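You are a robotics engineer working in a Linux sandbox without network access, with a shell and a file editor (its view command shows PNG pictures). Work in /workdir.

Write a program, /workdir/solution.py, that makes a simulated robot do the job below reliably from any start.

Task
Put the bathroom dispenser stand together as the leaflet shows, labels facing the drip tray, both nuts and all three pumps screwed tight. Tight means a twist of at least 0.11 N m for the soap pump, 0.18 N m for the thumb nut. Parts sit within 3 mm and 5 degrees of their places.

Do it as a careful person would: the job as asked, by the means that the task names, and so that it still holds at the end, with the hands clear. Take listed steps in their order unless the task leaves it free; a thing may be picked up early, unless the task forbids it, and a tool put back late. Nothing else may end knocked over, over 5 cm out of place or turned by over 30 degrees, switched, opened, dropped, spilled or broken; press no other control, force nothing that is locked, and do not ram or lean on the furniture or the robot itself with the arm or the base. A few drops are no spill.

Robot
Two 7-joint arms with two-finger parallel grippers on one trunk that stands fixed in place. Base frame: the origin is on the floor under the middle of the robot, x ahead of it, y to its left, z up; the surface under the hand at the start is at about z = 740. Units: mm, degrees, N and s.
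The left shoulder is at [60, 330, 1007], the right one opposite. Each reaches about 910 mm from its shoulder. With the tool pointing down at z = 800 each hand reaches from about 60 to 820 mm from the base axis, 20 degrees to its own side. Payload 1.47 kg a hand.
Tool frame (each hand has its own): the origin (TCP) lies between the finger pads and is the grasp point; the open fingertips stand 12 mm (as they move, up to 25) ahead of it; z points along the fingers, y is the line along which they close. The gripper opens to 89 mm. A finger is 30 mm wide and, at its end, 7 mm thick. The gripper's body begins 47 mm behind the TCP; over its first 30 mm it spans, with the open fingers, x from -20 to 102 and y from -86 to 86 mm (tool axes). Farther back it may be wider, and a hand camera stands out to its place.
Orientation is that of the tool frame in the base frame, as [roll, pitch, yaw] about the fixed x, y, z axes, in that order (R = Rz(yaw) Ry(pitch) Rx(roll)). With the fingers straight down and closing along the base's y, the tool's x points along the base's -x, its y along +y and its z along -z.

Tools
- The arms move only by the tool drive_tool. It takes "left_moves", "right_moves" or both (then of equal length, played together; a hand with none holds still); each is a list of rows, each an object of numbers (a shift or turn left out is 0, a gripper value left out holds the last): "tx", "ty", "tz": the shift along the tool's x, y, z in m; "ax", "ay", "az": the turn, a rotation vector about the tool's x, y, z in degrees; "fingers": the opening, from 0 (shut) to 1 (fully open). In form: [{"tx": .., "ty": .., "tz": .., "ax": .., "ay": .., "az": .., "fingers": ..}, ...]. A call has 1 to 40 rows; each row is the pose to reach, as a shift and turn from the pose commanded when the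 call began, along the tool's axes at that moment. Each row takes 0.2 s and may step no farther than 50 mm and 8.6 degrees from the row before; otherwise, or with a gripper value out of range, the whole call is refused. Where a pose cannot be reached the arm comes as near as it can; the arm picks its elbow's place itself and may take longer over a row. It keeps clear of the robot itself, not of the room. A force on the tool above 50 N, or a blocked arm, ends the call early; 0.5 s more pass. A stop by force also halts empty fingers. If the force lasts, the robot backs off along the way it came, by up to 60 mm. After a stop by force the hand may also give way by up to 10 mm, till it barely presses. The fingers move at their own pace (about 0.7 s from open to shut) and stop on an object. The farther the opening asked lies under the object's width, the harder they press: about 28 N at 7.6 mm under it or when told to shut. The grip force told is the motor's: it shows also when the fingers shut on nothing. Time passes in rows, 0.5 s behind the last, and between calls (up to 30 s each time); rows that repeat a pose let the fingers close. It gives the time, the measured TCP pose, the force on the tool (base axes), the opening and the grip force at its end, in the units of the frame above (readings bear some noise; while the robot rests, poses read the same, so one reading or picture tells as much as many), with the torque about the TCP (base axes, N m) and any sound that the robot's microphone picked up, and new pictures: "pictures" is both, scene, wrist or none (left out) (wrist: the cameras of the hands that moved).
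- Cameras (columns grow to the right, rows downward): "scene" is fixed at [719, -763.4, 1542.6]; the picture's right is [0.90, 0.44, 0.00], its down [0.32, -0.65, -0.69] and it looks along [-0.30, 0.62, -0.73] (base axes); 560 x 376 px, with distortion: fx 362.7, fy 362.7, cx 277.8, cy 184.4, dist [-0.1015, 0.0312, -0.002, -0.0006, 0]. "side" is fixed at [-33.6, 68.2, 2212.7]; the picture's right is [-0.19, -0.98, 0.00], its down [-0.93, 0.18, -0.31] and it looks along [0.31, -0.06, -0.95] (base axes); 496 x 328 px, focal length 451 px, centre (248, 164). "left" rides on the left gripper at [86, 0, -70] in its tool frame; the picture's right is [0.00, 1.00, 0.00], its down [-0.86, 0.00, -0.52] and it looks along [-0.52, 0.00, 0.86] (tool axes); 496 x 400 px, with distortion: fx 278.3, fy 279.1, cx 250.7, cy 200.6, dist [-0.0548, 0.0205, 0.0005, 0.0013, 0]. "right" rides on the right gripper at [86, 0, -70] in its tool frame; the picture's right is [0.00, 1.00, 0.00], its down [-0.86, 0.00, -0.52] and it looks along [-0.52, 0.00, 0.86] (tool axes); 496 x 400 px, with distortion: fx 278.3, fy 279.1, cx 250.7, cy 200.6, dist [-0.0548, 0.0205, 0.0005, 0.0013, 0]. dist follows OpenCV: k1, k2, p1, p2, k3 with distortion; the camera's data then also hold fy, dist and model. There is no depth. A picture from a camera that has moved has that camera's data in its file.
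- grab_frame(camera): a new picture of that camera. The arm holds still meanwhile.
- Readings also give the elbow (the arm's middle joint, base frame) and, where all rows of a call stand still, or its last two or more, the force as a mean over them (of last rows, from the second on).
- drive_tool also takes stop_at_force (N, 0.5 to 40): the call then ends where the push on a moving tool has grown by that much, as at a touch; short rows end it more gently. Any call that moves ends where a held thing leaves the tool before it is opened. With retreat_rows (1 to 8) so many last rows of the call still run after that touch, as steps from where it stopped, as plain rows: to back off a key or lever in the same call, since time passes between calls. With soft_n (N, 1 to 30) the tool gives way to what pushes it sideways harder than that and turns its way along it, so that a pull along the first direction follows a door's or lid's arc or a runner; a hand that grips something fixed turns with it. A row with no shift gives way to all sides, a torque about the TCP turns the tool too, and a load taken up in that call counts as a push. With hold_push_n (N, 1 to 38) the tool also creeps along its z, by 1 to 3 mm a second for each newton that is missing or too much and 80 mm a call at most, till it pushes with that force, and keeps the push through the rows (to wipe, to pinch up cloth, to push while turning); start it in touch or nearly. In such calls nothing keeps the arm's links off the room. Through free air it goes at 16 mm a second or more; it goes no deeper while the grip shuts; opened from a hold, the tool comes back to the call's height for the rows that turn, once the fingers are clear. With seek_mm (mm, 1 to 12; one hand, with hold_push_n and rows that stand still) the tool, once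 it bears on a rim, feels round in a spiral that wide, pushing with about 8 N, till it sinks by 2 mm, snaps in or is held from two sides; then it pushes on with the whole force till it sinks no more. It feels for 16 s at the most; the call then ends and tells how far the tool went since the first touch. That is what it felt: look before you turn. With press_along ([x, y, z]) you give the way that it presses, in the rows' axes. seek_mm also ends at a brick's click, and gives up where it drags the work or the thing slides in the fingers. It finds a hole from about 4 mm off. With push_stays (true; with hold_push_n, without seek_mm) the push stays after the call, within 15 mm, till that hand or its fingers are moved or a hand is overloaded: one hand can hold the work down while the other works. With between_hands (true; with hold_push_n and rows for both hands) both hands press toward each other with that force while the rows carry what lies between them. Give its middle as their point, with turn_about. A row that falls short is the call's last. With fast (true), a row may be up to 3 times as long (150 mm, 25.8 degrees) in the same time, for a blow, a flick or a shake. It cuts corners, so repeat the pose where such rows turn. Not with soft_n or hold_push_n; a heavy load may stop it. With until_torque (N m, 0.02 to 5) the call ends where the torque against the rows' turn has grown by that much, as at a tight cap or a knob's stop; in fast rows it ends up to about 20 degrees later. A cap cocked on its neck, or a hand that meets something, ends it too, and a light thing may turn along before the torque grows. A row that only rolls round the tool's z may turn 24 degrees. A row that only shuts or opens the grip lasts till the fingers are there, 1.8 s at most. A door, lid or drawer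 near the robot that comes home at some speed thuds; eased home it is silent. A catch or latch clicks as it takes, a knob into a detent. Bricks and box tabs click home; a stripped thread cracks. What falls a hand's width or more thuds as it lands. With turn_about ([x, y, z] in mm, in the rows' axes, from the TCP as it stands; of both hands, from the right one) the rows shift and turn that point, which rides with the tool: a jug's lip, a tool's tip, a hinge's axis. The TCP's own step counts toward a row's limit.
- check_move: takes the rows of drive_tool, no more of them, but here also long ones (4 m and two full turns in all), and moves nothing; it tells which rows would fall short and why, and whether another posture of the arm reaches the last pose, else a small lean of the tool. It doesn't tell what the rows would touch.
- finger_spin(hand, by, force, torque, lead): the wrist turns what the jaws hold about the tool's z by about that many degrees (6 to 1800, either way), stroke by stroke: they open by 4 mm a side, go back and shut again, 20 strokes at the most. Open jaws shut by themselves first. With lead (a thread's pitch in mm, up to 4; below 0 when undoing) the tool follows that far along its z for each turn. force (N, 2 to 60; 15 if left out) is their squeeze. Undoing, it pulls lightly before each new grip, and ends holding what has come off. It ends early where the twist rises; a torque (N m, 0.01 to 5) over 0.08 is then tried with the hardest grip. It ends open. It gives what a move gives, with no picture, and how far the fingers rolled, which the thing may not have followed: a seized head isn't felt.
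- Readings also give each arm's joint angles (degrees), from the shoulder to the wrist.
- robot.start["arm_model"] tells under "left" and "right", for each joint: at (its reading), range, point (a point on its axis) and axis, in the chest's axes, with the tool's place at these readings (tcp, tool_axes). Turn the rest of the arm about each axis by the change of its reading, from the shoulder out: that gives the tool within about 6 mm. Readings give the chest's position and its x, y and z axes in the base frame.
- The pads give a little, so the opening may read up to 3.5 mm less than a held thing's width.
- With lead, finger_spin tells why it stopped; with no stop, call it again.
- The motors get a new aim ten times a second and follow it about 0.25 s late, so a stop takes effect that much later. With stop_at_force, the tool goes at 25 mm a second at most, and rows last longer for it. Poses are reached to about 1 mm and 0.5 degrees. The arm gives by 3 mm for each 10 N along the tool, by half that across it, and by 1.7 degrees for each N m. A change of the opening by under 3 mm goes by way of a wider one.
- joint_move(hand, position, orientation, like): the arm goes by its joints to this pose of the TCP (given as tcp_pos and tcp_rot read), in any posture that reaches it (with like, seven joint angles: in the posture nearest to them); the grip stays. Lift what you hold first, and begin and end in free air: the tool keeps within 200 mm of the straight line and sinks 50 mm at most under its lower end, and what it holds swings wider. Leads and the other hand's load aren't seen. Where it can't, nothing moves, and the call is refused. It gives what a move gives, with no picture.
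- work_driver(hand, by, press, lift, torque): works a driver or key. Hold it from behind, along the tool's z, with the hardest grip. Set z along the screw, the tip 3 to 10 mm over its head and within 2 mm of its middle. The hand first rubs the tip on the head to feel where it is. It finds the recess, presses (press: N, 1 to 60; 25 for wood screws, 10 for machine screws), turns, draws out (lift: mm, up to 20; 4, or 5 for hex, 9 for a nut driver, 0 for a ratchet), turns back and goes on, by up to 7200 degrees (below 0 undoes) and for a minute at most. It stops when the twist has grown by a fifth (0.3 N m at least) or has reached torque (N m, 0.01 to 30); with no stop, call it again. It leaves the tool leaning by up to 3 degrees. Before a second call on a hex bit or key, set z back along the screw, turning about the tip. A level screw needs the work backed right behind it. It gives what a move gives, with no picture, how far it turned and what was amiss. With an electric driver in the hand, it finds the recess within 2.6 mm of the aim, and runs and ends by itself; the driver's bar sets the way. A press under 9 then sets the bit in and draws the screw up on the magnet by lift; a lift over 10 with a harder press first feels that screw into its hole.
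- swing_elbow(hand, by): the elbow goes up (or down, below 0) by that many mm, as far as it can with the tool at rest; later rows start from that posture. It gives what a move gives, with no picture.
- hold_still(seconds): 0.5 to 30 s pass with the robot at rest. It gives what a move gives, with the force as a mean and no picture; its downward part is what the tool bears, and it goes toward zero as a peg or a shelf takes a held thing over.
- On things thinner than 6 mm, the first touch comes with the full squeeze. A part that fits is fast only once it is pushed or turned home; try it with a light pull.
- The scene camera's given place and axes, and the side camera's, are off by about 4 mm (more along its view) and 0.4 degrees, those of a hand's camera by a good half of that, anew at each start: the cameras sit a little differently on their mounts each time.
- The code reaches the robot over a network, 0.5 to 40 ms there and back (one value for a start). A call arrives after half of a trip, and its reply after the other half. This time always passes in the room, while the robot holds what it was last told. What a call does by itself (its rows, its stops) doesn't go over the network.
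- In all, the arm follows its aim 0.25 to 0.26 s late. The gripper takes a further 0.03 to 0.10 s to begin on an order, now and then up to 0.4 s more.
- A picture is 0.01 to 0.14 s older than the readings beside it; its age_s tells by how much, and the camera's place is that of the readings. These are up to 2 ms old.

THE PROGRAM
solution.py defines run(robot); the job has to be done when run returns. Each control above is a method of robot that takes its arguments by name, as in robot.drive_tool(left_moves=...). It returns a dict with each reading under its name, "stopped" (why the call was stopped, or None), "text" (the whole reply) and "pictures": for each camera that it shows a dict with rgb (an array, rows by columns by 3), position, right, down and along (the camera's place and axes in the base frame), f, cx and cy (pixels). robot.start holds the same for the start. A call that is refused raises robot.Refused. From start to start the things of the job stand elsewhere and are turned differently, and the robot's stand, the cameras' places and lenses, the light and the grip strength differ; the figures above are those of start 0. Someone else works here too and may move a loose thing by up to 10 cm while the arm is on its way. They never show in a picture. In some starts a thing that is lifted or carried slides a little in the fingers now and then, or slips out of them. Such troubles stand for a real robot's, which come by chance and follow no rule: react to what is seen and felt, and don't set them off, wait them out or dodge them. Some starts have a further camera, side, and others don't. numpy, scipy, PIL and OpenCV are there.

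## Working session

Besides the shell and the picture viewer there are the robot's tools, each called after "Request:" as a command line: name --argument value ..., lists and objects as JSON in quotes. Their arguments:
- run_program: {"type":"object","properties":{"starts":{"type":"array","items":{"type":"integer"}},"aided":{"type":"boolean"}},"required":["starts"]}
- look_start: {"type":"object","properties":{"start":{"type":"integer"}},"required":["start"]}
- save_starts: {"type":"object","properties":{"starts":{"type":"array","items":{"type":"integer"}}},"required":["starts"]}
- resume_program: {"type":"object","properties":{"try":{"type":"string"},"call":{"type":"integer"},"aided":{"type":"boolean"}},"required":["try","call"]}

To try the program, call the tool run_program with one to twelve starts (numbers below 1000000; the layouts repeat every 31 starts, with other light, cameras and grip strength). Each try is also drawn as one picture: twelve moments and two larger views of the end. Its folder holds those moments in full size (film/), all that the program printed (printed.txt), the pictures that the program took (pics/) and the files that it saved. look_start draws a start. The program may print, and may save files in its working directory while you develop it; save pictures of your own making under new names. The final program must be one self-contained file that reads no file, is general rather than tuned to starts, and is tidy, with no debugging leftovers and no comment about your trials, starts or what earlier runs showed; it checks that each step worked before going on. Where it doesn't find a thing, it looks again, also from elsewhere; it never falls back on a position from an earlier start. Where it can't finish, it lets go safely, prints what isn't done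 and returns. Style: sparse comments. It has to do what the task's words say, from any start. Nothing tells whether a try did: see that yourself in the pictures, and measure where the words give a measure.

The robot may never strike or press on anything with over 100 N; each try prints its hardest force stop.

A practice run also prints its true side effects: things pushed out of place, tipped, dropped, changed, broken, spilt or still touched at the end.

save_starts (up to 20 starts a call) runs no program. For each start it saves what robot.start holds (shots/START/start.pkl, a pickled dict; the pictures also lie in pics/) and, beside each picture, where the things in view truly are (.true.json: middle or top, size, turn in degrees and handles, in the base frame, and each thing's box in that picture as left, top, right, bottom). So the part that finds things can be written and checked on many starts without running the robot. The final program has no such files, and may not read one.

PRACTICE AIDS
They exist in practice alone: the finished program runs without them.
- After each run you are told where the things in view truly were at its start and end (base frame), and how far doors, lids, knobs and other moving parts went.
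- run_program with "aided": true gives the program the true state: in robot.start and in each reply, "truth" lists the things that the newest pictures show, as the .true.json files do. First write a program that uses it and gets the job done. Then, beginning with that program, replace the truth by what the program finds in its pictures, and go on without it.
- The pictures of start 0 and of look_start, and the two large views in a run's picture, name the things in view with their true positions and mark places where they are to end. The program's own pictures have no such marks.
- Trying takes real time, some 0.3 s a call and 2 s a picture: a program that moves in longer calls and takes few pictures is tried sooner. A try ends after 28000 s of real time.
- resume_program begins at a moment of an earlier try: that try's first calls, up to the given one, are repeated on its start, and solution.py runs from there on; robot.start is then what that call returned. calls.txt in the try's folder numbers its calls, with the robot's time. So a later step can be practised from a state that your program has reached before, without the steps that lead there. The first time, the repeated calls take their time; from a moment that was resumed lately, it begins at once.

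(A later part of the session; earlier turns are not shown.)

```bash
cd /workdir; cat src/p5_room.py
```

```text
# ---------------------------------------------------------------- room to move
# Hands and arms are clouds of balls: rows of x, y, z and radius.

DOWN = frame(np.diag([-1.0, 1.0, -1.0]))
TRUNK_FRONT, AMPLE, SAG = 150.0, 30.0, 25.0


def box_balls(box, margin):
    radius = min(box.half.min(), 14)
    centres = box.mid + lattice(*[np.linspace(-s, s, int(np.ceil(1.6 * s / radius)) + 1) for s in box.half - radius])
    return np.c_[centres, np.full(len(centres), radius + margin)]


@functools.cache
def hand_balls(opening):
    tip, y = finger_reach(opening), opening / 2
    finger = np.vstack([box_balls(Box(15, (y, y + 6.5), (tip - 45, tip)), 0),
                        box_balls(Box(9, (y, y + 13), (tip - 45, tip - 12)), 0),
                        box_balls(Box(17, (y, y + 19), (tip - 52, tip - 38)), 2),
                        box_balls(Box(17, (20, 54 + 0.38 * opening), (-75, -40)), 3)])
    body = [Box((-25, 33), 52, (-150, -45)), Box((-56, -33), 18, (-115, -80)),
            Box((77, 112), 13, (-96, -64)), Box((37, 95), 13, (-128, -88))]
    wrist = [(0, 0, -back, 46) for back in (135, 165, 195, 225, 255)]
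    return np.vstack([finger, finger * [1, -1, 1, 1], *(box_balls(box, 5) for box in body), wrist])


def placed(poses, points):
    return points[:, :3] @ np.swapaxes(poses[..., :3, :3], -1, -2) + poses[..., None, :3, 3]


def shifted(pose, shifts):
    poses = np.tile(pose, (len(shifts), 1, 1))
    poses[:, :3, 3] += shifts
    return poses


def gaps(centres, radii, things, table=TABLE, trunk=TRUNK_FRONT, most=AMPLE):
    """How far each ball is from the things, the table and the trunk."""
    radii = np.broadcast_to(radii, centres.shape[:-1]).ravel()
    flat = centres.reshape(-1, 3)
    result = np.minimum(np.minimum(flat[:, 2] - table, flat[:, 0] - trunk) - radii, most)
    for thing in things:
        corners = apply(thing.pose, thing.bounds.corners)
        near = np.flatnonzero(flat[:, 2] - radii < corners[:, 2].max() + most)
        for k in (0, 1):
            near = near[np.abs(flat[near, k] - corners[:, k].mean()) - radii[near] < np.ptp(corners[:, k]) / 2 + most]
        if len(near):
            found = thing.distance(flat[near], radii[near] + most) - radii[near]
            result[near] = np.minimum(result[near], found)
    return result.reshape(centres.shape[:-1])


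def hand_gap(poses, opening, things, **limits):
    balls = hand_balls(round(opening))
    return gaps(placed(poses, balls), balls[:, 3], things, **limits).min(-1)


def arm_gap(arm, joints, things):
    links, chain = arm.chain.links(joints), arm.chain
    elbow, wrist = (placed(links[:, k], chain.points[k:k + 1]) for k in (3, 5))
    parts = np.linspace(0, 1, 8)[:, None]
    centres = elbow + parts * (wrist - elbow)
    return gaps(centres, 58, things, trunk=-np.inf).min(-1)


def strain(joints):
    """How awkward postures are; infinite where they are of no use."""
    bend, twist, pitch, roll = joints[..., 3], np.abs(joints[..., 4]), joints[..., 5], np.abs(joints[..., 6])
    cost = (ramp(bend, 65, 40) + 2 * ramp(twist, 50, 125) + ramp(pitch, 100, 128) + 1.5 * ramp(pitch, 25, 5)
            + ramp(roll, 130, 168))
    return np.where((twist < 125) & (pitch > -50) & (pitch < 128) & (roll < 168), cost, np.inf)


def way_length(a, b):
    return np.abs(a - b).max(-1) / 100


def slide(arm, joints, pose, way, opening, things, least):
    """The posture at the end of a straight shift of the hand; None where reach or room is lacking."""
    count = int(norm(way) / 9) + 1
    poses = shifted(pose, np.linspace(0, 1, count + 1)[1:, None] * way)
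    path = arm.chain.solve(poses, joints)
    if not np.isfinite(strain(path)).all() or np.abs(np.diff(np.vstack([joints, path]), axis=0)).max() > 9:
        return None
    if hand_gap(poses, opening, things).min() < least or arm_gap(arm, path, things).min() < 0:
        return None
    return path[-1]


def climb(arm, joints):
    """Postures that lift the hand in steps of 10 mm: straight up as far as the arm can, then from the shoulder."""
    pose, path = arm.chain.forward(joints[None])[0], [joints]
    step = np.degrees(10 / max(norm((pose[:3, 3] - arm.chain.shoulder)[:2]), 300))
    for posture in arm.chain.solve(shifted(pose, np.arange(10, 500, 10)[:, None] * UP), joints):
        if not np.isfinite(strain(posture)) or np.abs(posture - path[-1]).max() > 9:
            pitch = np.cos(np.radians(path[-1][4])) * (path[-1][5] < 125)
            posture = path[-1] + step * np.array([0, -1, 0, 0, 0, pitch, 0])
        path.append(posture)


def can_climb(arm, joints, opening, things):
    room = hand_gap(arm.chain.forward(climb(arm, joints)[:12]), opening, things)
    return room.min() > min(room[0], 8) - 1


def route(arm, end, things, floor):
    """Postures that lead to this one, as low as there is room, and the room at each."""
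    def room(path, sag=0):
        poses = arm.chain.forward(path)
        carried = AMPLE if load is None else gaps(placed(poses, load) - sag * UP, 0, things).min(-1)
        hand = hand_gap(poses, arm.opening if arm.held else arm.asked, things, table=floor)
        return np.minimum(np.minimum(hand, arm_gap(arm, path, things) + 10), carried)

    load = arm.held and apply(arm.held.local, arm.held.skin(10))
    climbs = [climb(arm, joints) for joints in (arm.posture, end)]
    heights = [arm.chain.forward(path[:1])[0, 2, 3] for path in climbs]
    for height in (0, 840, 880, 920, 960, 1000, 1050, 1120, 1200):
        up, down = (path[:max(0, int(height - z) // 10) + 1] for path, z in zip(climbs, heights))
        across = np.linspace(up[-1], down[-1], int(np.abs(up[-1] - down[-1]).max() / 2) + 2)
        rooms = [room(up), room(across, SAG), room(down)]
        done = np.linspace(0, 8 * np.abs(up[-1] - down[-1]).max(), len(across))
        needed = np.minimum(np.minimum(rooms[0][0] + 0.2 * done, rooms[2][0] + 0.2 * done[::-1]), 22)
        if np.all(rooms[1] > needed - 2) and all(gap.min() > min(gap[0], 8) - 2 for gap in rooms[::2]):
            return np.vstack([up, across, down[::-1]]), np.r_[rooms[0], rooms[1], rooms[2][::-1]]
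    return None


def camera_poses(point, distance, ways):
    """Tool poses that look at the point from these directions, with the point above the fingers in the picture."""
    return np.array([frame(aimed(-way, side * np.cross(UP, way)), point + distance * way) @ turn(x=-12)
                     for way in ways for side in (1, -1)]) @ inverse(CAMERA)


def directions(*rises):
    return np.vstack([circle(12) * np.cos(rise) + UP * np.sin(rise) for rise in np.radians(rises)])


# ---------------------------------------------------------------- plans for moving a thing

Margins = collections.namedtuple("Margins", "gap room")
ROOMY, NARROW, RELEASE, LIFT = Margins(14, 0.8), Margins(7, -1.5), Margins(8, -1.5), 45 * UP


class Target:
    """Poses at which a thing may be set down, on a base or else on the table.

    Gates are the heights at which the hand lines up on the way down; slack is how high the thing may be let go,
    sink how far it goes down when it is screwed on.
    """

    def __init__(self, poses, base=None, gates=(), slack=4, sink=0, costs=0, from_above=False):
        self.local, self.base, self.gates, self.slack, self.sink = np.array(poses), base, gates, slack, sink
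        self.costs, self.from_above, self.hover = costs + np.zeros(len(poses)), from_above, max((15, *gates)) + 28

    @property
    def poses(self):
        return self.base.pose @ self.local if self.base else self.local

    def holds(self, thing):
        """Whether the thing is there already."""
        if thing.pose is None or self.base.pose is None:
            return False
        pose = min(self.poses, key=lambda pose: norm(rotation_between(pose, thing.pose)))
        off = apply(thing.pose, thing.spine) - apply(pose, thing.spine)
        return norm(off[:, :2]).max() < 5.5 and -2 - self.sink < off[:, 2].min() and off[:, 2].max() < 2


Grasp = collections.namedtuple("Grasp", "pose width cost")
Pick = collections.namedtuple("Pick", "arm grasp approach joints lift margins")
Place = collections.namedtuple("Place", "target index joints retreat")


@functools.cache
def grasps_of(kind):
    """The tool poses, in a thing's frame, that its holds allow."""
    thing, result = kind(pose=np.eye(4)), []
    for point, way, width, depths, cost in kind.holds:
        for rank, depth in enumerate(depths):
            poses = np.array([frame(aimed(np.multiply(way, way[2]) - UP, side * np.cross(UP, way)), point) @ turn(y=lean)
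                              @ shift(z=depth - finger_reach(width)) for side in (1, -1) for lean in range(0, 360, 15)])
            centres = [(placed(poses, balls), balls[:, 3])
                       for balls in (hand_balls(round(width + gap)) for gap in (3, ROOMY.gap))]
            free = np.min([(thing.distance(c, 60) - radii).min(1) for c, radii in centres], 0) > 0.5
            result += [Grasp(pose, width, cost + 0.6 * rank) for pose in poses[free]]
    return result


def free_shifts(thing, ways, things, overlap):
    skin, parts = apply(thing.pose, thing.skin(6)), np.linspace(0, 1, 13)[1:, None, None]
    least = np.minimum(gaps(skin, 0, things, table=0), 0) - overlap
    return [way for way in ways if np.all(gaps(skin + parts * way, 0, things, table=0) > least)]


def exits(thing, things):
    """The shifts that draw a thing clear of its neighbours, to where it can be lifted away."""
    def clear(ways):
        return [way for way in free_shifts(thing, ways, things, 2.5)
                if free_shifts(thing.placed_at(shift(*way) @ thing.pose), [70 * UP], things, 2.5)]

    return clear([LIFT]) or clear([110 * way + rise * UP for rise in (30, 8) for way in circle(16)])


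def plan_pick(arm, thing, grasp, things, lifts, margins):
    def leads_out(way):
        end = slide(arm, joints[0], pose, way, grasp.width, things, room - 0.3)
        return end is not None and can_climb(arm, end, grasp.width, things)

    pose, opening, room = thing.pose @ grasp.pose, grasp.width + margins.gap, margins.room
    joints = arm.chain.solve(pose)
    if not np.isfinite(strain(joints[0])) or arm_gap(arm, joints, things)[0] < 0:
        return None
    if min(hand_gap(pose, width, things) for width in (opening, grasp.width)) < room:
        return None
    lift = next(filter(leads_out, lifts), None)
    for approach in (-75 * pose[:3, 2], 75 * UP, 75 * unit(UP - pose[:3, 2])) if lift is not None else ():
        standoff = slide(arm, joints[0], pose, approach, opening, things + [thing], room)
        if standoff is not None and can_climb(arm, standoff, opening, things + [thing]):
            return Pick(arm, grasp, approach, standoff, lift, margins)
    return None


def plan_place(arm, thing, grasp, target, index, things):
    set_down = thing.placed_at(target.poses[index])
    pose, opening = shift(z=target.slack / 2) @ set_down.pose @ grasp.pose, grasp.width + RELEASE.gap
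    joints = arm.chain.solve(pose)
    if not np.isfinite(strain(joints[0])) or arm_gap(arm, joints, things)[0] < 0:
        return None
    hover = slide(arm, joints[0], pose, target.hover * UP, grasp.width, things, RELEASE.room)
    for retreat in (-60 * pose[:3, 2], 60 * UP, 60 * unit(UP - pose[:3, 2])) if hover is not None else ():
        clear = slide(arm, joints[0], pose, retreat, opening, things + [set_down], RELEASE.room)
        if clear is not None and can_climb(arm, clear, opening, things + [set_down]):
            return Place(target, index, hover, retreat)
    return None


def pose_cost(poses, joints):
    """Favours an easy posture, a hand that points down and a camera that is not under it."""
    lean, camera = np.degrees(np.arccos(np.clip(-poses[..., 2, 2], -1, 1))), poses[..., 2, 0]
    return np.where(lean < 100, strain(joints) + lean / 40 + 2 * ramp(camera, -0.4, -0.9), np.inf)


def pick_options(arms, thing, things, margins):
    """Rows of arm, grasp, posture and cost for the likeliest ways to take a thing."""
    options, grasps = [], grasps_of(type(thing))
    for width in {grasp.width for grasp in grasps}:
        chosen = [grasp for grasp in grasps if grasp.width == width]
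        poses = thing.pose @ np.array([grasp.pose for grasp in chosen])
        kept = np.flatnonzero(poses[:, 2, 2] < 0.15)
        kept = kept[hand_gap(poses[kept], width, []) > margins.room]
        room = np.minimum(*(hand_gap(poses[kept], width + gap, things, most=8) for gap in (0, margins.gap)))
        kept, room = kept[room > margins.room], room[room > margins.room]
        for arm in arms if len(kept) else ():
            joints = arm.chain.solve(poses[kept])
            costs = pose_cost(poses[kept], joints) + way_length(joints, arm.joints) + 3 * ramp(room, 4, margins.room)
            options += [(arm, chosen[i], posture, cost + chosen[i].cost)
                        for i, posture, cost in zip(kept, joints, costs) if np.isfinite(cost)]
    return sorted(options, key=lambda option: option[3])[:4000 // max(1, len(arms))]


def pairings(options, target, things):
    """Pairs of an option's and a target pose's number, the likeliest first."""
    options, rows = options[:max(40, 9000 // len(target.local))], []
    for number, (arm, grasp, joints, cost) in enumerate(options):
        if not target.from_above or grasp.pose[2, 2] < -0.99:
            poses = shift(z=target.slack / 2) @ target.poses @ grasp.pose
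            if poses[0, 2, 2] < 0.18 or target.base is None:
                ends = arm.chain.solve(poses)
                costs = cost + target.costs + pose_cost(poses, ends) + way_length(ends, joints)
                rows += [(costs[i], number, i, poses[i], grasp.width) for i in np.flatnonzero(np.isfinite(costs))]
    rows.sort(key=lambda row: row[0])
    for first in range(0, min(len(rows), 1500), 100):
        batch = [(cost, number, i, hand_gap(pose, width + RELEASE.gap, things, most=8))
                 for cost, number, i, pose, width in rows[first:first + 100]]
        batch.sort(key=lambda row: row[0] + 3 * ramp(row[3], 5, RELEASE.room))
        yield from (row[1:3] for row in batch if row[3] > RELEASE.room)


def plan_move(arms, thing, target, things, margins=ROOMY, accept=lambda pose: True):
    """A pick and a place that bring the thing to the target, or None."""
    lifts = exits(thing, things)
    if margins is NARROW and not lifts:
        lifts = [way for way in exits(thing, [other for other in things if not other.loose]) if way is LIFT]
    options = pick_options(arms, thing, things, margins) if lifts else []
    pick_for = functools.cache(lambda n: plan_pick(options[n][0], thing, options[n][1], things, lifts, margins))
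    rejected = []
    for number, index in pairings(options, target, things):
        spine = apply(target.poses[index], thing.spine)
        pick = all(norm(spine - other).max() > 1 for other in rejected) and pick_for(number)
        place = pick and plan_place(pick.arm, thing, pick.grasp, target, index, things)
        if place and accept(target.poses[index]):
            return pick, place
        rejected += [spine] * bool(place)
        if len(rejected) > 9:
            break
    return None


def free_spots(thing, things, area, liked, count=60):
    """A target of resting poses on the open table; liked gives a cost for each place."""
    spots = lattice(*(np.arange(low, high, 30) for low, high in area), (TABLE,))
    skin, poses, costs = thing.skin(30), [], []
    for rest, yaw in itertools.product(thing.set_downs, range(0, 360, 30)):
        turned = shifted(turn(z=yaw) @ rest, spots)
        points = placed(turned, skin)
        room = gaps(points, 0, things, table=0, most=60).min(1)
        inside = np.all((points[..., :2] > area[:, 0]) & (points[..., :2] < area[:, 1]), (1, 2))
        cost = np.where(inside & (room > 15), 3 * ramp(room, 60, 15) + liked(spots) - 4 * rest[2, 2], np.inf)
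        best = np.argsort(cost)[yaw // 30 % 3:3 * count // (12 * len(thing.set_downs)):3]
        poses += [turned[i] for i in best if np.isfinite(cost[i])]
        costs += [cost[i] for i in best if np.isfinite(cost[i])]
    if not poses:
        raise Trouble(f"there is no room on the table for the {thing.name}")
    return Target(poses, costs=np.array(costs))


# ---------------------------------------------------------------- plans for dragging

UPRIGHT_REACH, FRICTION_RADIUS, LEEWAY = 684.0, 120.0, 38.0


def fingertip_options(arms, spot, leans, things, least):
    """Rows of cost, arm, tool pose and posture that put the shut fingertips just over this spot, the best first."""
    tools = np.array([spot @ shift(z=10 + lean / 4) @ turn(*lean * way) @ turn(z=yaw) @ DOWN @ shift(z=8 - finger_reach(0))
                      for yaw in range(0, 360, 30) for lean in leans for way in circle(8 if lean else 1)])
    room = np.min([hand_gap(shift(z=height) @ tools, 0, things, most=8) for height in (60, 30, 15, 0)], 0)
    options = [(cost, arm, tool, posture) for arm in arms for joints in [arm.chain.solve(tools)]
               for cost, tool, posture, gap in zip(pose_cost(tools, joints), tools, joints, room)
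               if np.isfinite(cost) and gap > least]
    return [option for option in sorted(options, key=lambda option: option[0])[:40]
            if slide(option[1], option[3], option[2], 70 * UP, 0, things, least) is not None]


def likeliest_pick(arms, thing, things, lifts, margins):
    options = pick_options(arms, thing, things, margins)[:10] if lifts else ()
    return next(filter(None, (plan_pick(arm, thing, grasp, things, lifts, margins) for arm, grasp, *_ in options)), None)


def can_take(arms, thing, things):
    return likeliest_pick(arms, thing, things, exits(thing, things), NARROW) is not None


def plan_shove(arms, cover, home, thing, things):
    """A pick whose lift slides the cover off the thing, to a place near its home."""
    def shoved(way):
        return cover.placed_at(shift(*way) @ cover.pose)

    ways = free_shifts(cover, home + LEEWAY * circle(16) - cover.middle, things + [thing], 0)
    for way in sorted(ways, key=lambda way: -shoved(way).distance(thing.corners).mean())[:5]:
        if norm(way) > 10 and can_take(arms, thing, things + [shoved(way)]):
            pick = likeliest_pick(arms, cover, things + [thing], [way + 3 * UP], ROOMY)
            if pick:
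                return pick
    return None


def plan_nudge(arms, thing, things):
    """Arm, the pose of shut fingers on a thing's top, and a pull that brings it where it can be taken."""
    def room(pull):
        return gaps(skin[skin[:, 2] > thing.middle[2]] + pull, 0, things, table=0).mean() - norm(pull) / 30

    skin, middle = apply(thing.pose, thing.skin(6)), apply(thing.pose, thing.holds[0][0])
    above = np.r_[middle[:2], TABLE + 300]
    top = above - UP * min(thing.entry(above, -UP[None])[0], above[2] - middle[2])
    options = fingertip_options(arms, shift(*top - 5 * UP), range(0, 50, 10), things, 2)
    pulls = free_shifts(thing, [far * way for far in (12, 30, 60, 130) for way in circle(16)], things, 3.5)
    for pull in sorted(pulls, key=room, reverse=True) if options else ():
        if can_take(arms, thing.placed_at(shift(*pull) @ thing.pose), things):
            for _, arm, tool, joints in options:
                if slide(arm, joints, tool, pull, 0, things, 2) is not None:
                    return arm, tool, pull
    return None


def spare_reach(arms, poses):
    """The reach left to an upright hand at the farthest place where something is screwed on."""
    places = placed(poses, lattice(SOCKETS + POSTS, (ROW,), (0,)))[..., :2]
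    return UPRIGHT_REACH - np.min([norm(places - arm.chain.shoulder[:2]) for arm in arms], 0).max(-1)


def dragged(pose, hook, pulls, steps=8):
    """The stand's poses along the way, for each straight pull at this point of it."""
    poses = [np.tile(pose, (len(pulls), 1, 1))]
    for _ in range(steps):
        lever = poses[-1][:, :3, :3] @ hook
        angles = np.cross(lever, pulls / steps)[:, 2] / (FRICTION_RADIUS ** 2 + hook @ hook)
        moved = about(UP, np.zeros(3), np.degrees(angles)) @ poses[-1]
        moved[:, :3, 3] = poses[-1][:, :3, 3] + lever + pulls / steps - moved[:, :3, :3] @ hook
        poses.append(moved)
    return np.stack(poses, 1)


def plan_drag(arms, stand, things, area):
    """Arm, hooked tool pose, pull, the stand's poses on the way and the loose things that are in it."""
    def clear_of_posts(tool, pull, poses):
        tools = shifted(tool, np.outer(np.linspace(0, 1, len(poses)), pull) + 17 * unit(pull) - 2 * UP)
        balls = placed(np.linalg.inv(poses) @ tools, hand_balls(0))
        return all((post.distance(balls) - hand_balls(0)[:, 3]).min() > 4 for post in stand.solids[5:])

    pulls = lattice(np.arange(-260, 41, 20), np.arange(-280, 281, 20), (0,))
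    rim, fixed, options = Box(142, 55, (6, 6.1)).skin(20)[::2], [t for t in things if not t.loose], []
    for socket in SOCKETS:
        hooks = fingertip_options(arms, stand.pose @ shift(socket, ROW, PLATE), (0, 10, 20), fixed + [stand], 1.5)
        poses = dragged(stand.pose, np.array([socket, ROW, 0]), pulls)
        spare, over_edge = spare_reach(arms, poses[:, -1]), area[0, 0] - placed(poses[:, -1], rim)[..., 0].min(1)
        gain = spare > min(0, spare_reach(arms, stand.pose) + 40)
        for i in np.flatnonzero(gain & (over_edge < 45)) if hooks else ():
            swept = placed(poses[i], rim)
            close = [t for t in things if gaps(swept[1:], 0, [t], table=0).min()
                     < min(25 if isinstance(t, Bottle) else 12, gaps(swept[0], 0, [t], table=0).min() - 1)]
            if all(t.loose for t in close):
                cost = (hooks[0][0] + norm(pulls[i]) / 100 + sum(1 + norm(t.bounds.half) / 40 for t in close)
                        + 2 * ramp(spare[i], 30, 0) + 12 * ramp(spare[i], 0, -120) + 4 * ramp(over_edge[i], 10, 45))
                options.append((cost, hooks, pulls[i], poses[i], close))
    for _, hooks, pull, poses, close in sorted(options, key=lambda option: option[0])[:150]:
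        rest = [t for t in things if t not in close]
        for _, arm, tool, joints in hooks:
            ways = (pull + 22 * unit(pull), 70 * UP)
            if clear_of_posts(tool, pull, poses) and all(
                    slide(arm, joints, tool, way, 0, rest, 4) is not None for way in ways):
                return arm, tool, pull, poses, close
    return None
```

```bash
cd /workdir; cat src/p6_cell.py
```

```text
# ---------------------------------------------------------------- moving about and finding things

SURVEY = ((440, 130), (700, 130), (700, 430), (440, 440))
WHOLE_TABLE = ((230, 1000), (-720, 720))


class Cell:
    """The arms, and what is known of the things. A thing without a pose has not been found."""

    def __init__(self, robot):
        state = dict(robot.start)
        self.arms = [Arm(robot, state, side) for side in ("right", "left")]
        self.busy, self.surveyed, self.holder_home = None, False, None
        self.stand, self.tray, self.bar, self.holder = Stand(), Tray(), Bar(), Holder()
        self.bottles = [Bottle("shampoo", "green"), Bottle("conditioner", "cream"), Bottle("body wash", "brown")]
        self.nuts, self.pumps = [Nut() for _ in POSTS], [Pump() for _ in SOCKETS]
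        self.parts = [self.bar, self.tray, *self.bottles, *self.pumps, *self.nuts]
        self.leaflet, self.rest = Leaflet(), Rest()
        self.things = [self.leaflet, self.holder, self.rest, self.stand, *self.parts]
        self.area = np.array([(440.0, 800.0), (-450.0, 450.0)])

    @property
    def held(self):
        return self.busy and self.busy.held

    @property
    def floor(self):
        """The height that the hands keep above, for the sake of tall things that have not been found."""
        return TABLE + BOTTLE_TOP * any(thing.pose is None for thing in (self.stand, *self.bottles))

    def known(self, *but):
        return [thing for thing in self.things if thing.pose is not None and thing not in but]

    def parking(self, arm):
        return arm.chain.solve(upright(300, 560 * arm.outward, 180 + 40 * arm.outward, 1150) @ DOWN)[0]

    def park(self):
        if self.busy:
            arm = self.busy
            self.go(arm, self.parking(arm), 0)
            self.busy = None
            if np.abs(arm.joints - self.parking(arm)).max() > 40:
                arm.jump(self.parking(arm))

    def go(self, arm, joints, opening=None):
        """Brings one arm to a posture, with the other out of its way."""
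        if self.busy is not arm:
            self.park()
            self.busy = arm
        things = self.known(arm.held)
        if opening is not None and hand_gap(arm.pose, opening, things) > 5:
            arm.asked = opening
        for _ in range(3):
            arm.raise_elbow()
            way = route(arm, joints, things, self.floor)
            if way is None:
                arm.slide(25 * (UP - arm.pose[:3, 2]), stop_at_force=4)
                continue
            stopped = arm.travel(*way)
            if stopped != FELL_SHORT:
                break
        if way is None:
            raise Trouble(f"the {arm.side} arm has no free way")
        if stopped:
            raise Trouble(f"the {arm.side} arm was stopped on its way")
        if opening not in (None, arm.asked):
            arm.grip(opening)

    def look(self):
        return self.busy.look(self.area[0, 0])

    def look_at(self, point, distance, ways, arms=None, but=None):
        """A view of the point from the handiest of these directions."""
        if not len(ways):
            return None
        options, things = [], self.known()
        poses = np.vstack([camera_poses(point, distance * part, ways) for part in (1, 1.25)])
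        eyes = placed(poses, CAMERA[None, :3, 3])[:, 0]
        marks = point + 15 * np.r_[circle(6), [UP]]
        hidden = [np.any([marks[:, 2] < 0] + [t.hides(eye, marks) for t in things if t is not but], 0) for eye in eyes]
        cramped = hand_gap(poses, 0, things, table=self.floor) < 22
        costs = 6 * np.mean(hidden, 1) + norm(eyes - point) / distance * 3 + 99 * cramped
        for arm in arms or self.arms:
            joints = arm.chain.solve(poses)
            total = costs + strain(joints) + 2 * way_length(joints, arm.joints) + 2 * (arm is not self.busy)
            options += [(cost, arm, posture) for cost, posture in zip(total, joints) if cost < 99]
        for _, arm, joints in sorted(options, key=lambda option: option[0])[:12]:
            if route(arm, joints, things, self.floor) is not None:
                self.go(arm, joints, 0)
                return self.look()
        return None

    def look_round(self, point, distance, count, ways, views=(), **choices):
        """Views of the point from several of these directions, as far as they can be had."""
        views = list(views)
        while len(views) < count:
            for view in views:
                ways = ways[unit(ways[:, :2]) @ unit((view.eye - point)[:2]) < 0.4]
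            view = self.look_at(point, distance, ways, **choices)
            if view is None:
                break
            views.append(view)
        return views

    def survey(self):
        views, camera = [], frame(aimed(-UP, (0, -1, 0)))
        for arm in self.arms:
            for x, y in SURVEY:
                joints = arm.chain.solve(shift(x, y * arm.outward, TABLE + 425) @ camera @ inverse(CAMERA))[0]
                self.go(arm, joints, 0)
                views.append(self.look())
        return views

    def spot(self, thing, views, region, finder=search, part=1.0):
        """Searches the views for a thing; gives how sure the find is, from 1 on for good, or 0 if below this part."""
        sureness = finder(thing, views, self.known(thing, *thing.riders), region) / thing.sure if views else 0
        thing.pose, thing.views = (thing.pose, list(views)) if sureness > part else (None, [])
        thing.label_found = False
        return sureness * (sureness > part)

    def around(self, point, reach, beyond):
        """The region about a point, as far as it is on the table."""
        limits = self.area + [-beyond, beyond]
        return np.clip(point[:2, None] + [-reach, reach], limits[:, :1], limits[:, 1:])

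    def inspect(self, thing, point, reach):
        """Searches round a point from several sides, and again round a find that is doubtful or far from it."""
        for distance in (270, 220):
            point, thing.pose = np.r_[self.around(point, 0, 60)[:, 0], min(point[2], TABLE + 60)], None
            views = self.look_round(point, distance, 4, directions(75, 55))
            sureness = self.spot(thing, views, self.around(point, reach, 110), search_fallen if thing.loose else search, 0.6)
            if not sureness or sureness > 1 and norm((thing.middle - point)[:2]) < 90:
                break
            point, reach = thing.middle, 60
        if sureness < 1:
            thing.pose = None
        return sureness >= 1

    def hunt(self, thing, anywhere=True):
        """Looks for a thing: where it was last, over the whole table, then round whatever could hide it."""
        thing.lose()
        last, thing.lost_at = thing.lost_at, None
        if last is not None and self.inspect(thing, last, 200):
            return
        if anywhere and self.spot(thing, self.survey(), WHOLE_TABLE, part=0.7) and self.inspect(thing, thing.middle, 60):
            return
        for cover in [self.holder, self.stand, *self.pumps, self.tray, self.bar]:
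            if cover.pose is not None and cover is not thing and not cover.fitted:
                spot = np.r_[cover.middle[:2], TABLE + 30]
                views = self.look_round(spot, 260, 4, directions(60, 45), but=cover)
                region = self.around(spot, 60 + norm(cover.bounds.half), 50)
                for some in (views, *itertools.combinations(views, 2)):
                    if self.spot(thing, some, region) and not (thing.loose and unsteadiness(thing, self.known(thing)) > 0.8):
                        return
                if thing.loose and self.spot(thing, views, region, search_fallen):
                    return
        raise Trouble(f"the {thing.name} is nowhere to be seen")

    def confirm(self, thing, view):
        """Refines a thing's pose with a new view; False if that doesn't show it there."""
        before, things = thing.pose, self.known()
        earlier = [v for v in thing.views if v.sees(thing.corners, ()).any()][-4:] if not thing.flat else []
        settle(thing, earlier + [view], things)
        if support(thing, [view], things) < 0.7 * thing.sure:
            thing.pose = before
            return False
        thing.views = thing.views[-8:] + [view]
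        if norm(rotation_between(before, thing.pose)) > 25:
            thing.label_found = False
        return True

    def check(self, thing, view):
        """Makes sure of a thing and its loose neighbours, if need be from elsewhere; False if one had to be looked for."""
        near = [other for other in self.known(thing) if (other.loose and not other.fitted or other is self.holder)
                and other.distance(thing.corners).min() < 70 and view.sees(other.corners, self.known(other)).mean() > 0.7]
        doubted = [other for other in (thing, *near) if not self.confirm(other, view)]
        lost = [other for other in doubted if not self.confirm(
            other, self.look_round(other.middle, 230, 2, directions(70, 55, 40), [view], but=other)[-1])]
        for other in lost:
            self.hunt(other)
        return not lost

    def check_stand(self, view):
        """A single view can't place the stand well, but it can tell that the stand has been moved."""
        pose, things = self.stand.pose, self.known()
        fit(self.stand, [view], things, freedom((1.5, 1.5, 0), (0, 0, 0.5)), (2, 1))
        shares = edge_shares(self.stand, [view], things)
        self.stand.pose = pose
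        if (shares.sum() + 15) / (len(shares) + 30) < 0.26:
            raise Trouble("the stand is not where it was")

    def measure_stand(self):
        """Places the stand anew, and gives the views of it."""
        stand = self.stand
        for _ in range(3):
            if stand.pose is None:
                self.hunt(stand)
            before, views = stand.pose, self.look_round(stand.middle - 35 * UP, 250, 4, directions(70, 50), but=stand)
            if views and fit(stand, views, self.known(), FLAT, (8, 4, 2, 1.2, 0.8)) > 0.36:
                return views
            if not self.spot(stand, views, self.around(before[:3, 3], 150, 50)):
                stand.lose(before[:3, 3])
        raise Trouble("the stand doesn't show well")

    def read_label(self, bottle):
        ways = directions(55, 40)
        for _ in range(5):
            faces = find_label(bottle, self.known())
            if bottle.label_found:
                return
            view = self.look_at(bottle.middle, 230, ways[np.max(ways @ faces.T, 1) > 0.45], but=bottle)
            if view is None:
                return
            ways = ways[ways @ unit(view.eye - bottle.middle) < 0.97]
            if bottle.fitted:
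                bottle.views.append(view)
            else:
                self.check(bottle, view)

    def get_bearings(self):
        """Finds the things, and the errors in the mounts of the hand cameras."""
        self.park()
        for arm in self.arms:
            arm.jump(self.parking(arm))
        views = self.survey()
        self.spot(self.leaflet, views, ((600, 1000), WHOLE_TABLE[1]))
        for thing in (self.holder, self.bar, self.tray, self.stand, *self.bottles):
            self.spot(thing, views, WHOLE_TABLE)
        if self.bar.pose is not None and self.bar.pose[2, 3] > TABLE + 5:
            self.rest.pose = self.bar.pose @ shift(z=TABLE - self.bar.pose[2, 3])
        if self.stand.pose is None:
            self.hunt(self.stand)
        calibrate(self.known(self.leaflet, self.rest), views, self.known(), views[::len(SURVEY)])
        for thing in self.pumps + self.nuts:
            self.spot(thing, views, WHOLE_TABLE)
        self.area = np.transpose([f(np.vstack([t.corners for t in self.known(self.leaflet)])[:, :2], 0)
                                  for f in (np.min, np.max)])
        close = [view for arm in self.arms[::-1]
                 for view in self.look_round(self.stand.middle - 35 * UP, 240, 3, directions(70, 50), arms=[arm], but=self.stand)]
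        flat = [t for t in self.known(self.leaflet, self.rest) if not isinstance(t, Pump)]
        calibrate(flat, views + close, self.known(), close, (4, 2, 1.2, 0.8, 0.8))
        for thing in self.known():
            thing.views += close
        self.surveyed, self.holder_home = True, None if self.holder.pose is None else self.holder.middle
        for thing in self.parts:
            if thing.pose is None:
                with contextlib.suppress(Trouble):
                    self.hunt(thing, anywhere=False)
```

```bash
cd /workdir; cat src/p7_job.py
```

```text
# ---------------------------------------------------------------- the job

PUMP_RESTING, NUT_RESTING, SCREWING_HEIGHT = BOTTLE_TOP - 68.4, STUD_TOP - 2.5, TABLE + POST_TOP + 39
TOUCH, STROKE = {"stop_at_force": 6}, 145

# The width in the grip, the opening and lift between strokes, the twists needed and aimed at, and the most turning.
Thread = collections.namedtuple("Thread", "width opening lift needed aim most")
NUT_THREAD, PUMP_THREAD = Thread(26.3, 38, 0, 0.18, 0.28, 3600), Thread(31.6, 46, 46, 0.11, 0.21, 1500)


class Job(Cell):
    def __init__(self, robot):
        super().__init__(robot)
        stand, self.taken_from = self.stand, None
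        any_way = np.array([turn(z=yaw) for yaw in range(0, 360, 15)])
        self.tray.target = Target(shift(0, TRAY_ROW, PLATE) @ any_way[::12], stand, (16, 11), 8)
        self.bar.target = Target(shift(0, ROW, POST_TOP) @ any_way[::12], stand, (25, 22, 19), 4)
        for bottle, x in zip(self.bottles, SOCKETS):
            bottle.target = Target([shift(x, ROW, PLATE)], stand, (25, 22), 3)
        self.studs = [Target(shift(x, ROW, NUT_RESTING) @ any_way[::2], stand, (6, 4), 2.5, 9.5, from_above=True)
                      for x in POSTS]
        self.necks = [Target(shift(z=PUMP_RESTING) @ any_way, bottle, (73, 10, 7), 3, 5.6) for bottle in self.bottles]

    def take(self, thing, pick):
        arm, goal, width = pick.arm, thing.pose @ pick.grasp.pose, pick.grasp.width
        start = shift(*pick.approach) @ goal
        if norm((start - arm.aim)[:3, 3]) > 3 or norm(rotation_between(arm.aim, start)) > 2:
            arm.line(start)
        stopped = arm.line(shift(*5 * unit(pick.approach)) @ goal, **TOUCH) or arm.line_up(goal, 1, 1.5, **TOUCH)
        blocked = stopped and norm((arm.pose - goal)[:3, 3]) > 5
        if blocked or abs(arm.grip(0) - width) > 4.5:
            arm.grip(width + pick.margins.gap)
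            arm.line(start)
            thing.lose()
            raise Trouble(f"the fingers {'did not get to' if blocked else 'missed'} the {thing.name}")
        arm.held, self.taken_from = thing, thing.pose
        thing.views, thing.screwed, thing.hard_to_take = [], 0, False
        thing.attach(arm)
        if arm.slide(pick.lift, stop_at_force=14) or abs(arm.opening - width) > 4.5:
            arm.line(goal, **TOUCH)
            self.let_go(self.taken_from, width + pick.margins.gap, pick.approach)
            thing.lose()
            raise Trouble(f"the {thing.name} did not come up with the hand")

    def let_go(self, pose, opening, retreat):
        arm = self.busy
        arm.held.attach(None)
        arm.held.pose, arm.held = pose, None
        arm.grip(opening)
        arm.slide(retreat)

    def in_hand(self, grasp, view):
        """Finds how the held thing sits in the fingers, in which it may have sunk or tilted; False if it doesn't show."""
        thing, tool, things = self.held, self.busy.pose, self.known()
        basis, sink = freedom((5, 0.15, 4), (0.3, 5, 0.3), tool[:3, :3]), -tool[2, :3] * [1, 0, 1]
        results = []
        for tilts in ((0,), (-12, 12, -25, 25)):
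            for far, tilt in itertools.product((0, 8, 16, 26, 36, 46), tilts):
                thing.local = shift(*far * sink) @ turn(y=tilt) @ inverse(grasp.pose)
                if thing.bounds.distance(inverse(thing.local)[:3, 3] + 15 * thing.local[2, :3]) < 12:
                    score = fit(thing, [view], things, basis, (6, 3, 1.5, 1))
                    moved = norm((thing.local - inverse(grasp.pose))[:3, 3])
                    results.append((score - 0.05 * ramp(moved, 3, 12), thing.local))
            score, thing.local = max(results, key=lambda result: result[0], default=(0, None))
            if score > 0.45:
                break
        if score < 0.22:
            thing.local = inverse(grasp.pose)
        return score >= 0.22

    def lower(self, goal, gates, slack, feel):
        """Lowers the hand till what it holds touches; False if that isn't at the height of the goal."""
        arm = self.busy
        for height in gates:
            gate = shift(z=height) @ goal
            touched = arm.line(gate, **TOUCH) or arm.line_up(gate, **TOUCH)
            if touched:
                break
        else:
            touched = arm.slide(((goal - arm.pose)[2, 3] - 7) * UP, step=4, **TOUCH)
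        if feel and (arm.pose - goal)[2, 3] > slack:
            arm.drive([np.zeros(6)] * 2, hold_push_n=9, seek_mm=4, press_along=(-arm.pose[2, :3]).tolist())
        return bool(touched) and (arm.pose - goal)[2, 3] < slack

    def put(self, thing, grasp, place):
        arm, target = self.busy, place.target
        self.go(arm, place.joints)
        for attempt in range(4):
            if target.base and abs(arm.opening - grasp.width) > 4.5:
                raise Trouble(f"the {thing.name} slid in the fingers")
            view = self.look()
            if not self.in_hand(grasp, view) and target.base:
                raise Trouble(f"the {thing.name} doesn't show in the hand")
            if target.base:
                self.check_stand(view)
            goal = target.poses[place.index] @ inverse(thing.local)
            hover = shift(z=target.hover) @ goal
            if norm((hover - arm.aim)[:3, 3]) > 3 or norm(rotation_between(arm.aim, hover)) > 1:
                arm.line(hover, step=8)
            if self.lower(goal, target.gates, target.slack, attempt > 0) or target.base is None:
                self.let_go(target.poses[place.index], max(grasp.width, arm.opening) + RELEASE.gap, place.retreat)
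                return
            arm.line(hover)
        raise Trouble(f"the {thing.name} does not go home")

    def carry(self, thing, plan):
        """Takes a thing after a fresh look at it, and sets it down; gives its target, or None if there is no plan."""
        seen_from = None
        for _ in range(6):
            move = plan()
            if move is None:
                return None
            pick, place = move
            self.go(pick.arm, pick.joints, pick.grasp.width + pick.margins.gap)
            if seen_from is not None and norm((pick.arm.pose - seen_from)[:3, 3]) < 60:
                break
            planned, seen_from = thing.pose, pick.arm.pose
            if not self.check(thing, self.look()):
                seen_from = None
            elif all(norm((new - old)[:3, 3]) < 12 and norm(rotation_between(old, new)) < 12
                     for old, new in ((planned, thing.pose), (seen_from, pick.arm.pose))):
                pick = plan_pick(pick.arm, thing, pick.grasp, self.known(thing), [pick.lift], pick.margins)
                if pick:
                    break
        else:
            raise Trouble(f"the {thing.name} does not stay where it is seen")
        self.take(thing, pick)
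        self.put(thing, pick.grasp, place)
        if place.target.base is None:
            self.check(thing, self.look())
        return place.target

    def spots(self, thing, target=None, keep_clear=()):
        """Places on the table for a thing, if possible in easy reach of the arm that is nearest to its target."""
        def liked(spots):
            reaches = norm(spots[:, :2] - shoulders[:, None])
            onward = reaches[np.argmin(norm(target.poses[0, :2, 3] - shoulders))] if target else 0
            return (2 * ramp(np.abs(reaches.min(0) - 460), 80, 220) + ramp(reaches.max(0), 600, 800)
                    + 4 * ramp(onward, 580, 720) + norm((spots - thing.middle)[:, :2]) / 400)

        shoulders = np.array([arm.chain.shoulder[:2] for arm in self.arms])
        return free_spots(thing, self.known(thing) + list(keep_clear), self.area, liked)

    def plan_step(self, thing, target, things, keep_clear, margins):
        """A move to the target, or else to a place on the table, if possible one that leads on to the target."""
        def leads_on(pose):
            return plan_move(self.arms, thing.placed_at(pose), target, things) is not None

        if isinstance(thing, Bottle) and target and not thing.label_found:
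            self.read_label(thing)
            target = target if thing.label_found else None
        move = target and plan_move(self.arms, thing, target, things, margins)
        if move is None:
            spots = self.spots(thing, target, keep_clear)
            move = target and plan_move(self.arms, thing, spots, things, margins, leads_on)
            move = move or plan_move(self.arms, thing, spots, things, margins)
        return move

    def shove_holder(self, thing):
        """Slides the pump holder a little way off a thing; False if that doesn't help."""
        holder = self.holder
        pick = holder.pose is not None and plan_shove(self.arms, holder, self.holder_home, thing, self.known(holder, thing))
        if pick:
            opening, goal = pick.grasp.width + pick.margins.gap, shift(*pick.lift[:2]) @ holder.pose
            self.go(pick.arm, pick.joints, opening)
            self.take(holder, pick)
            self.let_go(goal, opening, pick.approach)
            self.check(holder, self.look())
        return bool(pick)

    def nudge(self, thing):
        """Drags a thing into the open with the fingertips on its top; False if there is no way to."""
        plan = plan_nudge(self.arms, thing, self.known(thing))
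        if plan:
            arm, tool, pull = plan
            self.go(arm, arm.chain.solve(shift(z=65) @ tool)[0], 0)
            arm.slide(-72 * UP, stop_at_force=3)
            parts = np.r_[np.zeros(6), np.linspace(0, 1, int(norm(pull) / 4) + 2)]
            arm.follow(shifted(arm.aim, np.outer(parts, pull)), hold_push_n=5, press_along=(-arm.pose[2, :3]).tolist())
            arm.slide(60 * UP)
            thing.lose(thing.middle + pull)
        return bool(plan)

    def bring(self, thing, target=None, keep_clear=(), waiting=()):
        """Brings a thing to the target, or just out of the way; what hinders that is set aside first."""
        def plan(goal, *without):
            return self.plan_step(thing, goal, self.known(thing, *without), keep_clear, margins)

        margins = ROOMY
        for _ in range(8):
            if thing.pose is None:
                self.hunt(thing)
            reached = self.carry(thing, lambda: plan(target))
            if reached:
                if target in (None, reached):
                    return
                margins = ROOMY
                continue
            skin = apply(thing.pose, thing.skin(10))
            near = [t for t in self.known(thing, *waiting) if t.loose and not t.fitted and t.distance(skin).min() < 120]
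            if near and plan(None, *near):
                hindrance = min(near, key=lambda t: (plan(None, t) is None, t.distance(skin).min()))
                self.bring(hindrance, None, keep_clear, (*waiting, thing))
            elif margins is ROOMY:
                margins = NARROW
            elif can_take(self.arms, thing, self.known(thing)) or not (self.shove_holder(thing) or self.nudge(thing)):
                break
        thing.lose()
        thing.hard_to_take = True
        raise Trouble(f"the {thing.name} cannot be taken")

    def set_aside(self):
        """Puts what the hand holds on the table, or else back where it was."""
        arm, thing = self.busy, self.held
        self.in_hand(Grasp(inverse(thing.local), arm.opening, 0), self.look())
        grasp, things = Grasp(inverse(thing.local), max(arm.opening, thing.holds[0][2]), 0), self.known(thing)
        for target in (self.spots(thing), Target([self.taken_from])):
            for _, index in pairings([(arm, grasp, arm.joints, 0)], target, things):
                place = plan_place(arm, thing, grasp, target, index, things)
                if place:
                    return self.put(thing, grasp, place)
        raise Trouble(f"the {thing.name} cannot be set down")

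    def review(self):
        """Measures the stand, and drops from it the parts that aren't held down and no longer show in their seats."""
        views = self.measure_stand()
        unlocked = [self.bar] if self.bar.fitted else self.bottles
        for part in [self.tray] + unlocked * (not any(nut.fitted for nut in self.nuts)):
            if part.fitted:
                seat = part.pose
                if not in_seat(part, views, self.known()):
                    part.lose()
                else:
                    part.pose = seat

    def recover(self):
        """After a step went wrong: empties the hand, and finds the stand and the parts that are lost."""
        arm, thing = self.busy, self.held
        if thing and arm.empty:
            self.let_go(None, 0, max(0, TABLE + 170 - arm.pose[2, 3]) * UP)
            thing.lose(arm.pose[:3, 3])
        elif thing:
            self.set_aside()
        if self.surveyed:
            self.review()
        for thing in (self.holder, *self.parts):
            if thing.pose is None and thing.lost_at is not None:
                with contextlib.suppress(Trouble):
                    self.hunt(thing)

    def finish(self):
        """Leaves the hands empty and clear."""
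        with contextlib.suppress(Trouble):
            if self.held and not self.busy.empty:
                self.set_aside()
        with contextlib.suppress(Trouble):
            if self.held and not self.busy.empty:
                self.busy.slide(-300 * UP, **TOUCH)
        with contextlib.suppress(Trouble):
            if self.held:
                self.let_go(None, self.busy.opening + ROOMY.gap, -70 * self.busy.pose[:3, 2] + 30 * UP)
            self.park()

    def clear_stand(self, *but):
        for part in self.known(self.stand, *but):
            stray = part.loose and not part.fitted and part.pose is not None and not part.seated
            if stray and part.distance(apply(self.stand.pose, self.stand.skin(5))).min() < 6:
                self.bring(part)

    def draw_stand_near(self):
        """Slides the stand by an empty socket till an upright hand reaches every screw."""
        stand = self.stand
        for _ in range(8):
            if spare_reach(self.arms, stand.pose) > 0 or any(bottle.fitted for bottle in self.bottles):
                return
            self.clear_stand()
            plan = plan_drag(self.arms, stand, self.known(stand, *stand.riders), self.area)
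            if plan is None:
                break
            arm, tool, pull, poses, hindrances = plan
            if hindrances:
                self.bring(hindrances[0], None, [Stand(pose) for pose in poses[::2]])
                continue
            self.go(arm, arm.chain.solve(shift(z=70) @ tool)[0], 0)
            self.check_stand(self.look())
            if arm.line(shift(z=26) @ tool, **TOUCH) or arm.line_up(shift(z=26) @ tool, 1.5, 2, **TOUCH):
                raise Trouble("the fingers did not get into the socket")
            arm.line(tool, **TOUCH)
            way = unit(pull)
            arm.slide(20 * way - 2 * UP, step=6)
            arm.slide(pull - 2 * UP, step=9)
            done = np.clip(((arm.pose - tool)[:3, 3] @ way - 10) / norm(pull), 0, 1)
            arm.slide(-17 * way + 4 * UP, step=6)
            arm.slide(70 * UP)
            stand.pose = blend(poses[0], poses[-1], done)
            self.measure_stand()
            if done < 0.3:
                raise Trouble("the stand did not slide")
        raise Trouble("the stand cannot be brought within reach")

    def make_sure(self, part, fault, views=()):
        """Looks from two sides whether a part is in its seat."""
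        part.views = self.look_round(part.middle, 220, 2, directions(55, 40), views or [self.look()], but=part)
        if not in_seat(part, part.views, self.known()):
            part.lose()
            raise Trouble(f"the {part.name} {fault}")

    def fix(self, part):
        part.pose = upright(*part.pose[:2, 3], yaw_of(part.pose), part.target.poses[0, 2, 3] - part.target.sink)
        part.attach(self.stand)

    def install(self, part):
        """Brings a part to its place on the stand, unless it is there."""
        if part.fitted:
            return
        if not part.seated:
            self.clear_stand(part)
            self.bring(part, part.target)
            self.make_sure(part, "does not sit in its place")
        self.fix(part)
        if isinstance(part, Bottle):
            part.label_found = False
            self.read_label(part)
            if not part.seated:
                part.attach(None)
                raise Trouble(f"the label of the {part.name} faces the wrong way")

    def hand_for(self, part):
        """The arm that turns a part from above, its postures over it by wrist angle, and its pose round it unwound."""
        centre = upright(*part.pose[:2, 3], 180, SCREWING_HEIGHT) @ DOWN
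        postures = {arm: arm.chain.solve(shift(z=50) @ centre, spare=2)[0] for arm in self.arms}
        arm = min(self.arms, key=lambda arm: strain(postures[arm]) + (arm is not self.busy))
        if np.isnan(postures[arm]).any():
            raise Trouble(f"the {part.name} is out of reach")
        sense = np.sign(arm.chain.axes[6] @ arm.chain.tool[:3, 2])
        return arm, lambda wound: np.r_[postures[arm][:6], sense * wound], centre @ turn(z=-sense * postures[arm][6])

    def grip_on_thread(self, part, thread, goal):
        arm = self.busy
        from_above = (arm.aim - goal)[2, 3] > 10
        blocked = from_above and arm.line(shift(z=4) @ goal, **TOUCH) or arm.line_up(goal, 1, 1.5, **TOUCH)
        if blocked or abs(arm.grip(0) - thread.width) > 4.5:
            arm.grip(thread.opening)
            arm.slide(60 * UP)
            raise Trouble(f"the fingers did not get round the {part.name}")

    def turn_loose(self, pump, angle):
        """Lifts a pump off the start of its thread, and sets it on again, turned by up to this angle."""
        arm, posture, centre = self.hand_for(pump)
        spout = signed_angle(centre[:3, 0], pump.pose[:3, 1], -UP)
        starts = [start for start in spout + np.array([-180, 0, 180]) if 60 - STROKE < start < STROKE]
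        start = min(starts, key=lambda start: abs(start + angle))
        end = np.clip(start + angle, -STROKE, STROKE)
        self.go(arm, posture(start), PUMP_THREAD.opening)
        self.grip_on_thread(pump, PUMP_THREAD, centre @ turn(z=start))
        for wound, pull in ((start - 25, 5), (start - 50, 2), (start - 75, 2)):
            arm.slide(pull * UP)
            arm.roll(-25, step=9)
            if not arm.slide(8 * UP, step=4, **TOUCH):
                arm.roll(end - wound)
                break
        else:
            end = wound
        self.lower(centre @ turn(z=end), (10,), 2.5, True)
        pump.pose = pump.pose @ turn(z=start - end)
        arm.grip(PUMP_THREAD.opening)
        arm.slide(60 * UP)

    def aim_spout(self, pump):
        """Points the spout at the tray before the pump is screwed on, for its thread takes whole turns."""
        for attempt in range(6):
            ways = directions(75, 55)
            behind = ways[unit(ways[:, :2]) @ pump.pose[:2, 1] > -0.45]
            views = self.look_round(apply(pump.pose, 85 * UP), 190, 2, behind, but=pump)
            self.make_sure(pump, "did not stay on its thread", views)
            off = signed_angle(pump.pose[:3, 1], self.stand.pose[:3, 1], -UP)
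            if abs(off) < 2.5 + 0.5 * attempt:
                return
            self.turn_loose(pump, off)
        raise Trouble("the spout cannot be pointed at the tray")

    def tighten(self, arm, thread, twists):
        """Turns on in small steps, noting the twists, till they show the thread to be tight or the fingers slip."""
        for _ in range(14):
            if arm.wound > 168:
                break
            arm.drive([(0, 0, 0, 0, 0, 3.5)] * 3)
            if norm(arm.reading("ft_force")[:2]) > 9 or abs(arm.opening - thread.width) > 4.5:
                return False
            twists.append(arm.reading("torque")[2])
            if len(twists) > 1 and np.mean(twists[-2:]) > thread.aim:
                return True
        return sum(twist > thread.needed + 0.035 for twist in twists) > 2

    def screw(self, part, thread):
        """Turns a part home from above, stroke by stroke. A spout is kept between the fingers."""
        arm, posture, centre = self.hand_for(part)
        spout, wound, tight, twists = signed_angle(centre[:3, 0], part.pose[:3, 1], -UP), None, False, []
        for _ in range(20):
            start = (spout + STROKE) % 180 - STROKE if thread.lift else -STROKE
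            goal = centre @ turn(z=start)
            if wound is None:
                self.go(arm, posture(start), thread.opening)
            elif arm.line(shift(z=thread.lift) @ centre @ turn(z=wound)) or arm.roll(start - wound, until_torque=0.3):
                break
            self.grip_on_thread(part, thread, goal)
            tight = arm.roll(STROKE - start, hold_push_n=4, until_torque=0.13) and self.tighten(arm, thread, twists)
            turned = (signed_angle(goal[:3, 0], arm.pose[:3, 0], -UP) + 15) % 360 - 15
            wound, spout, part.pose = start + turned, spout + turned, part.pose @ turn(z=-turned)
            part.screwed += turned
            arm.grip(thread.opening)
            arm.aim = arm.pose
            if tight or part.screwed > thread.most:
                break
        if tight and thread.lift:
            # The bottle has turned along within its play, and is turned back to the middle of it.
            arm.grip(0)
            arm.roll(-3.5)
            arm.grip(thread.opening)
        arm.slide(60 * UP)
        if not tight:
            raise Trouble(f"the {part.name} did not get tight")

    def fasten(self, parts, target, thread):
        """Puts the handiest of these parts on its thread, unless one is there already, and screws it tight."""
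        if any(part.fitted and part.target is target for part in parts):
            return
        free, axis = [part for part in parts if not part.fitted], target.poses[0, :3, 3]
        part = min(free, key=lambda part: (part.pose is None, part.hard_to_take, part.pose is None or norm(part.middle - axis)))
        for other in free:
            other.target = target if other is part else None
        if not part.seated or part.screwed > thread.most:
            self.clear_stand(part)
            self.bring(part, target)
        down = part.pose[2, 3] < axis[2] - target.sink + 2
        try:
            if isinstance(part, Pump) and not part.screwed:
                self.aim_spout(part)
            elif not part.screwed:
                self.make_sure(part, "did not stay on its thread")
            self.screw(part, thread)
        except Trouble:
            part.lose()
            raise
        self.fix(part)
        if not down:
            self.make_sure(part, "is not all the way down")

    def assemble(self):
        """Does what is left to do, in the leaflet's order."""
        if not self.surveyed:
            self.get_bearings()
        self.draw_stand_near()
        for part in (self.tray, *self.bottles, self.bar):
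            self.install(part)
        for stud in self.studs:
            self.fasten(self.nuts, stud, NUT_THREAD)
        for neck in self.necks:
            self.fasten(self.pumps, neck, PUMP_THREAD)
        self.review()
        if not self.tray.fitted:
            raise Trouble("the drip tray is no longer in its place")


def run(robot):
    job, troubles = Job(robot), collections.Counter()
    while troubles.total() < 15 and max(troubles.values(), default=0) < 4:
        try:
            if troubles:
                job.recover()
            job.assemble()
            break
        except Trouble as trouble:
            print(trouble)
            troubles[str(trouble)] += 1
    job.finish()
    missing = [part.name for part in job.parts if not part.fitted]
    if missing:
        print("Not in place:", ", ".join(missing))
```

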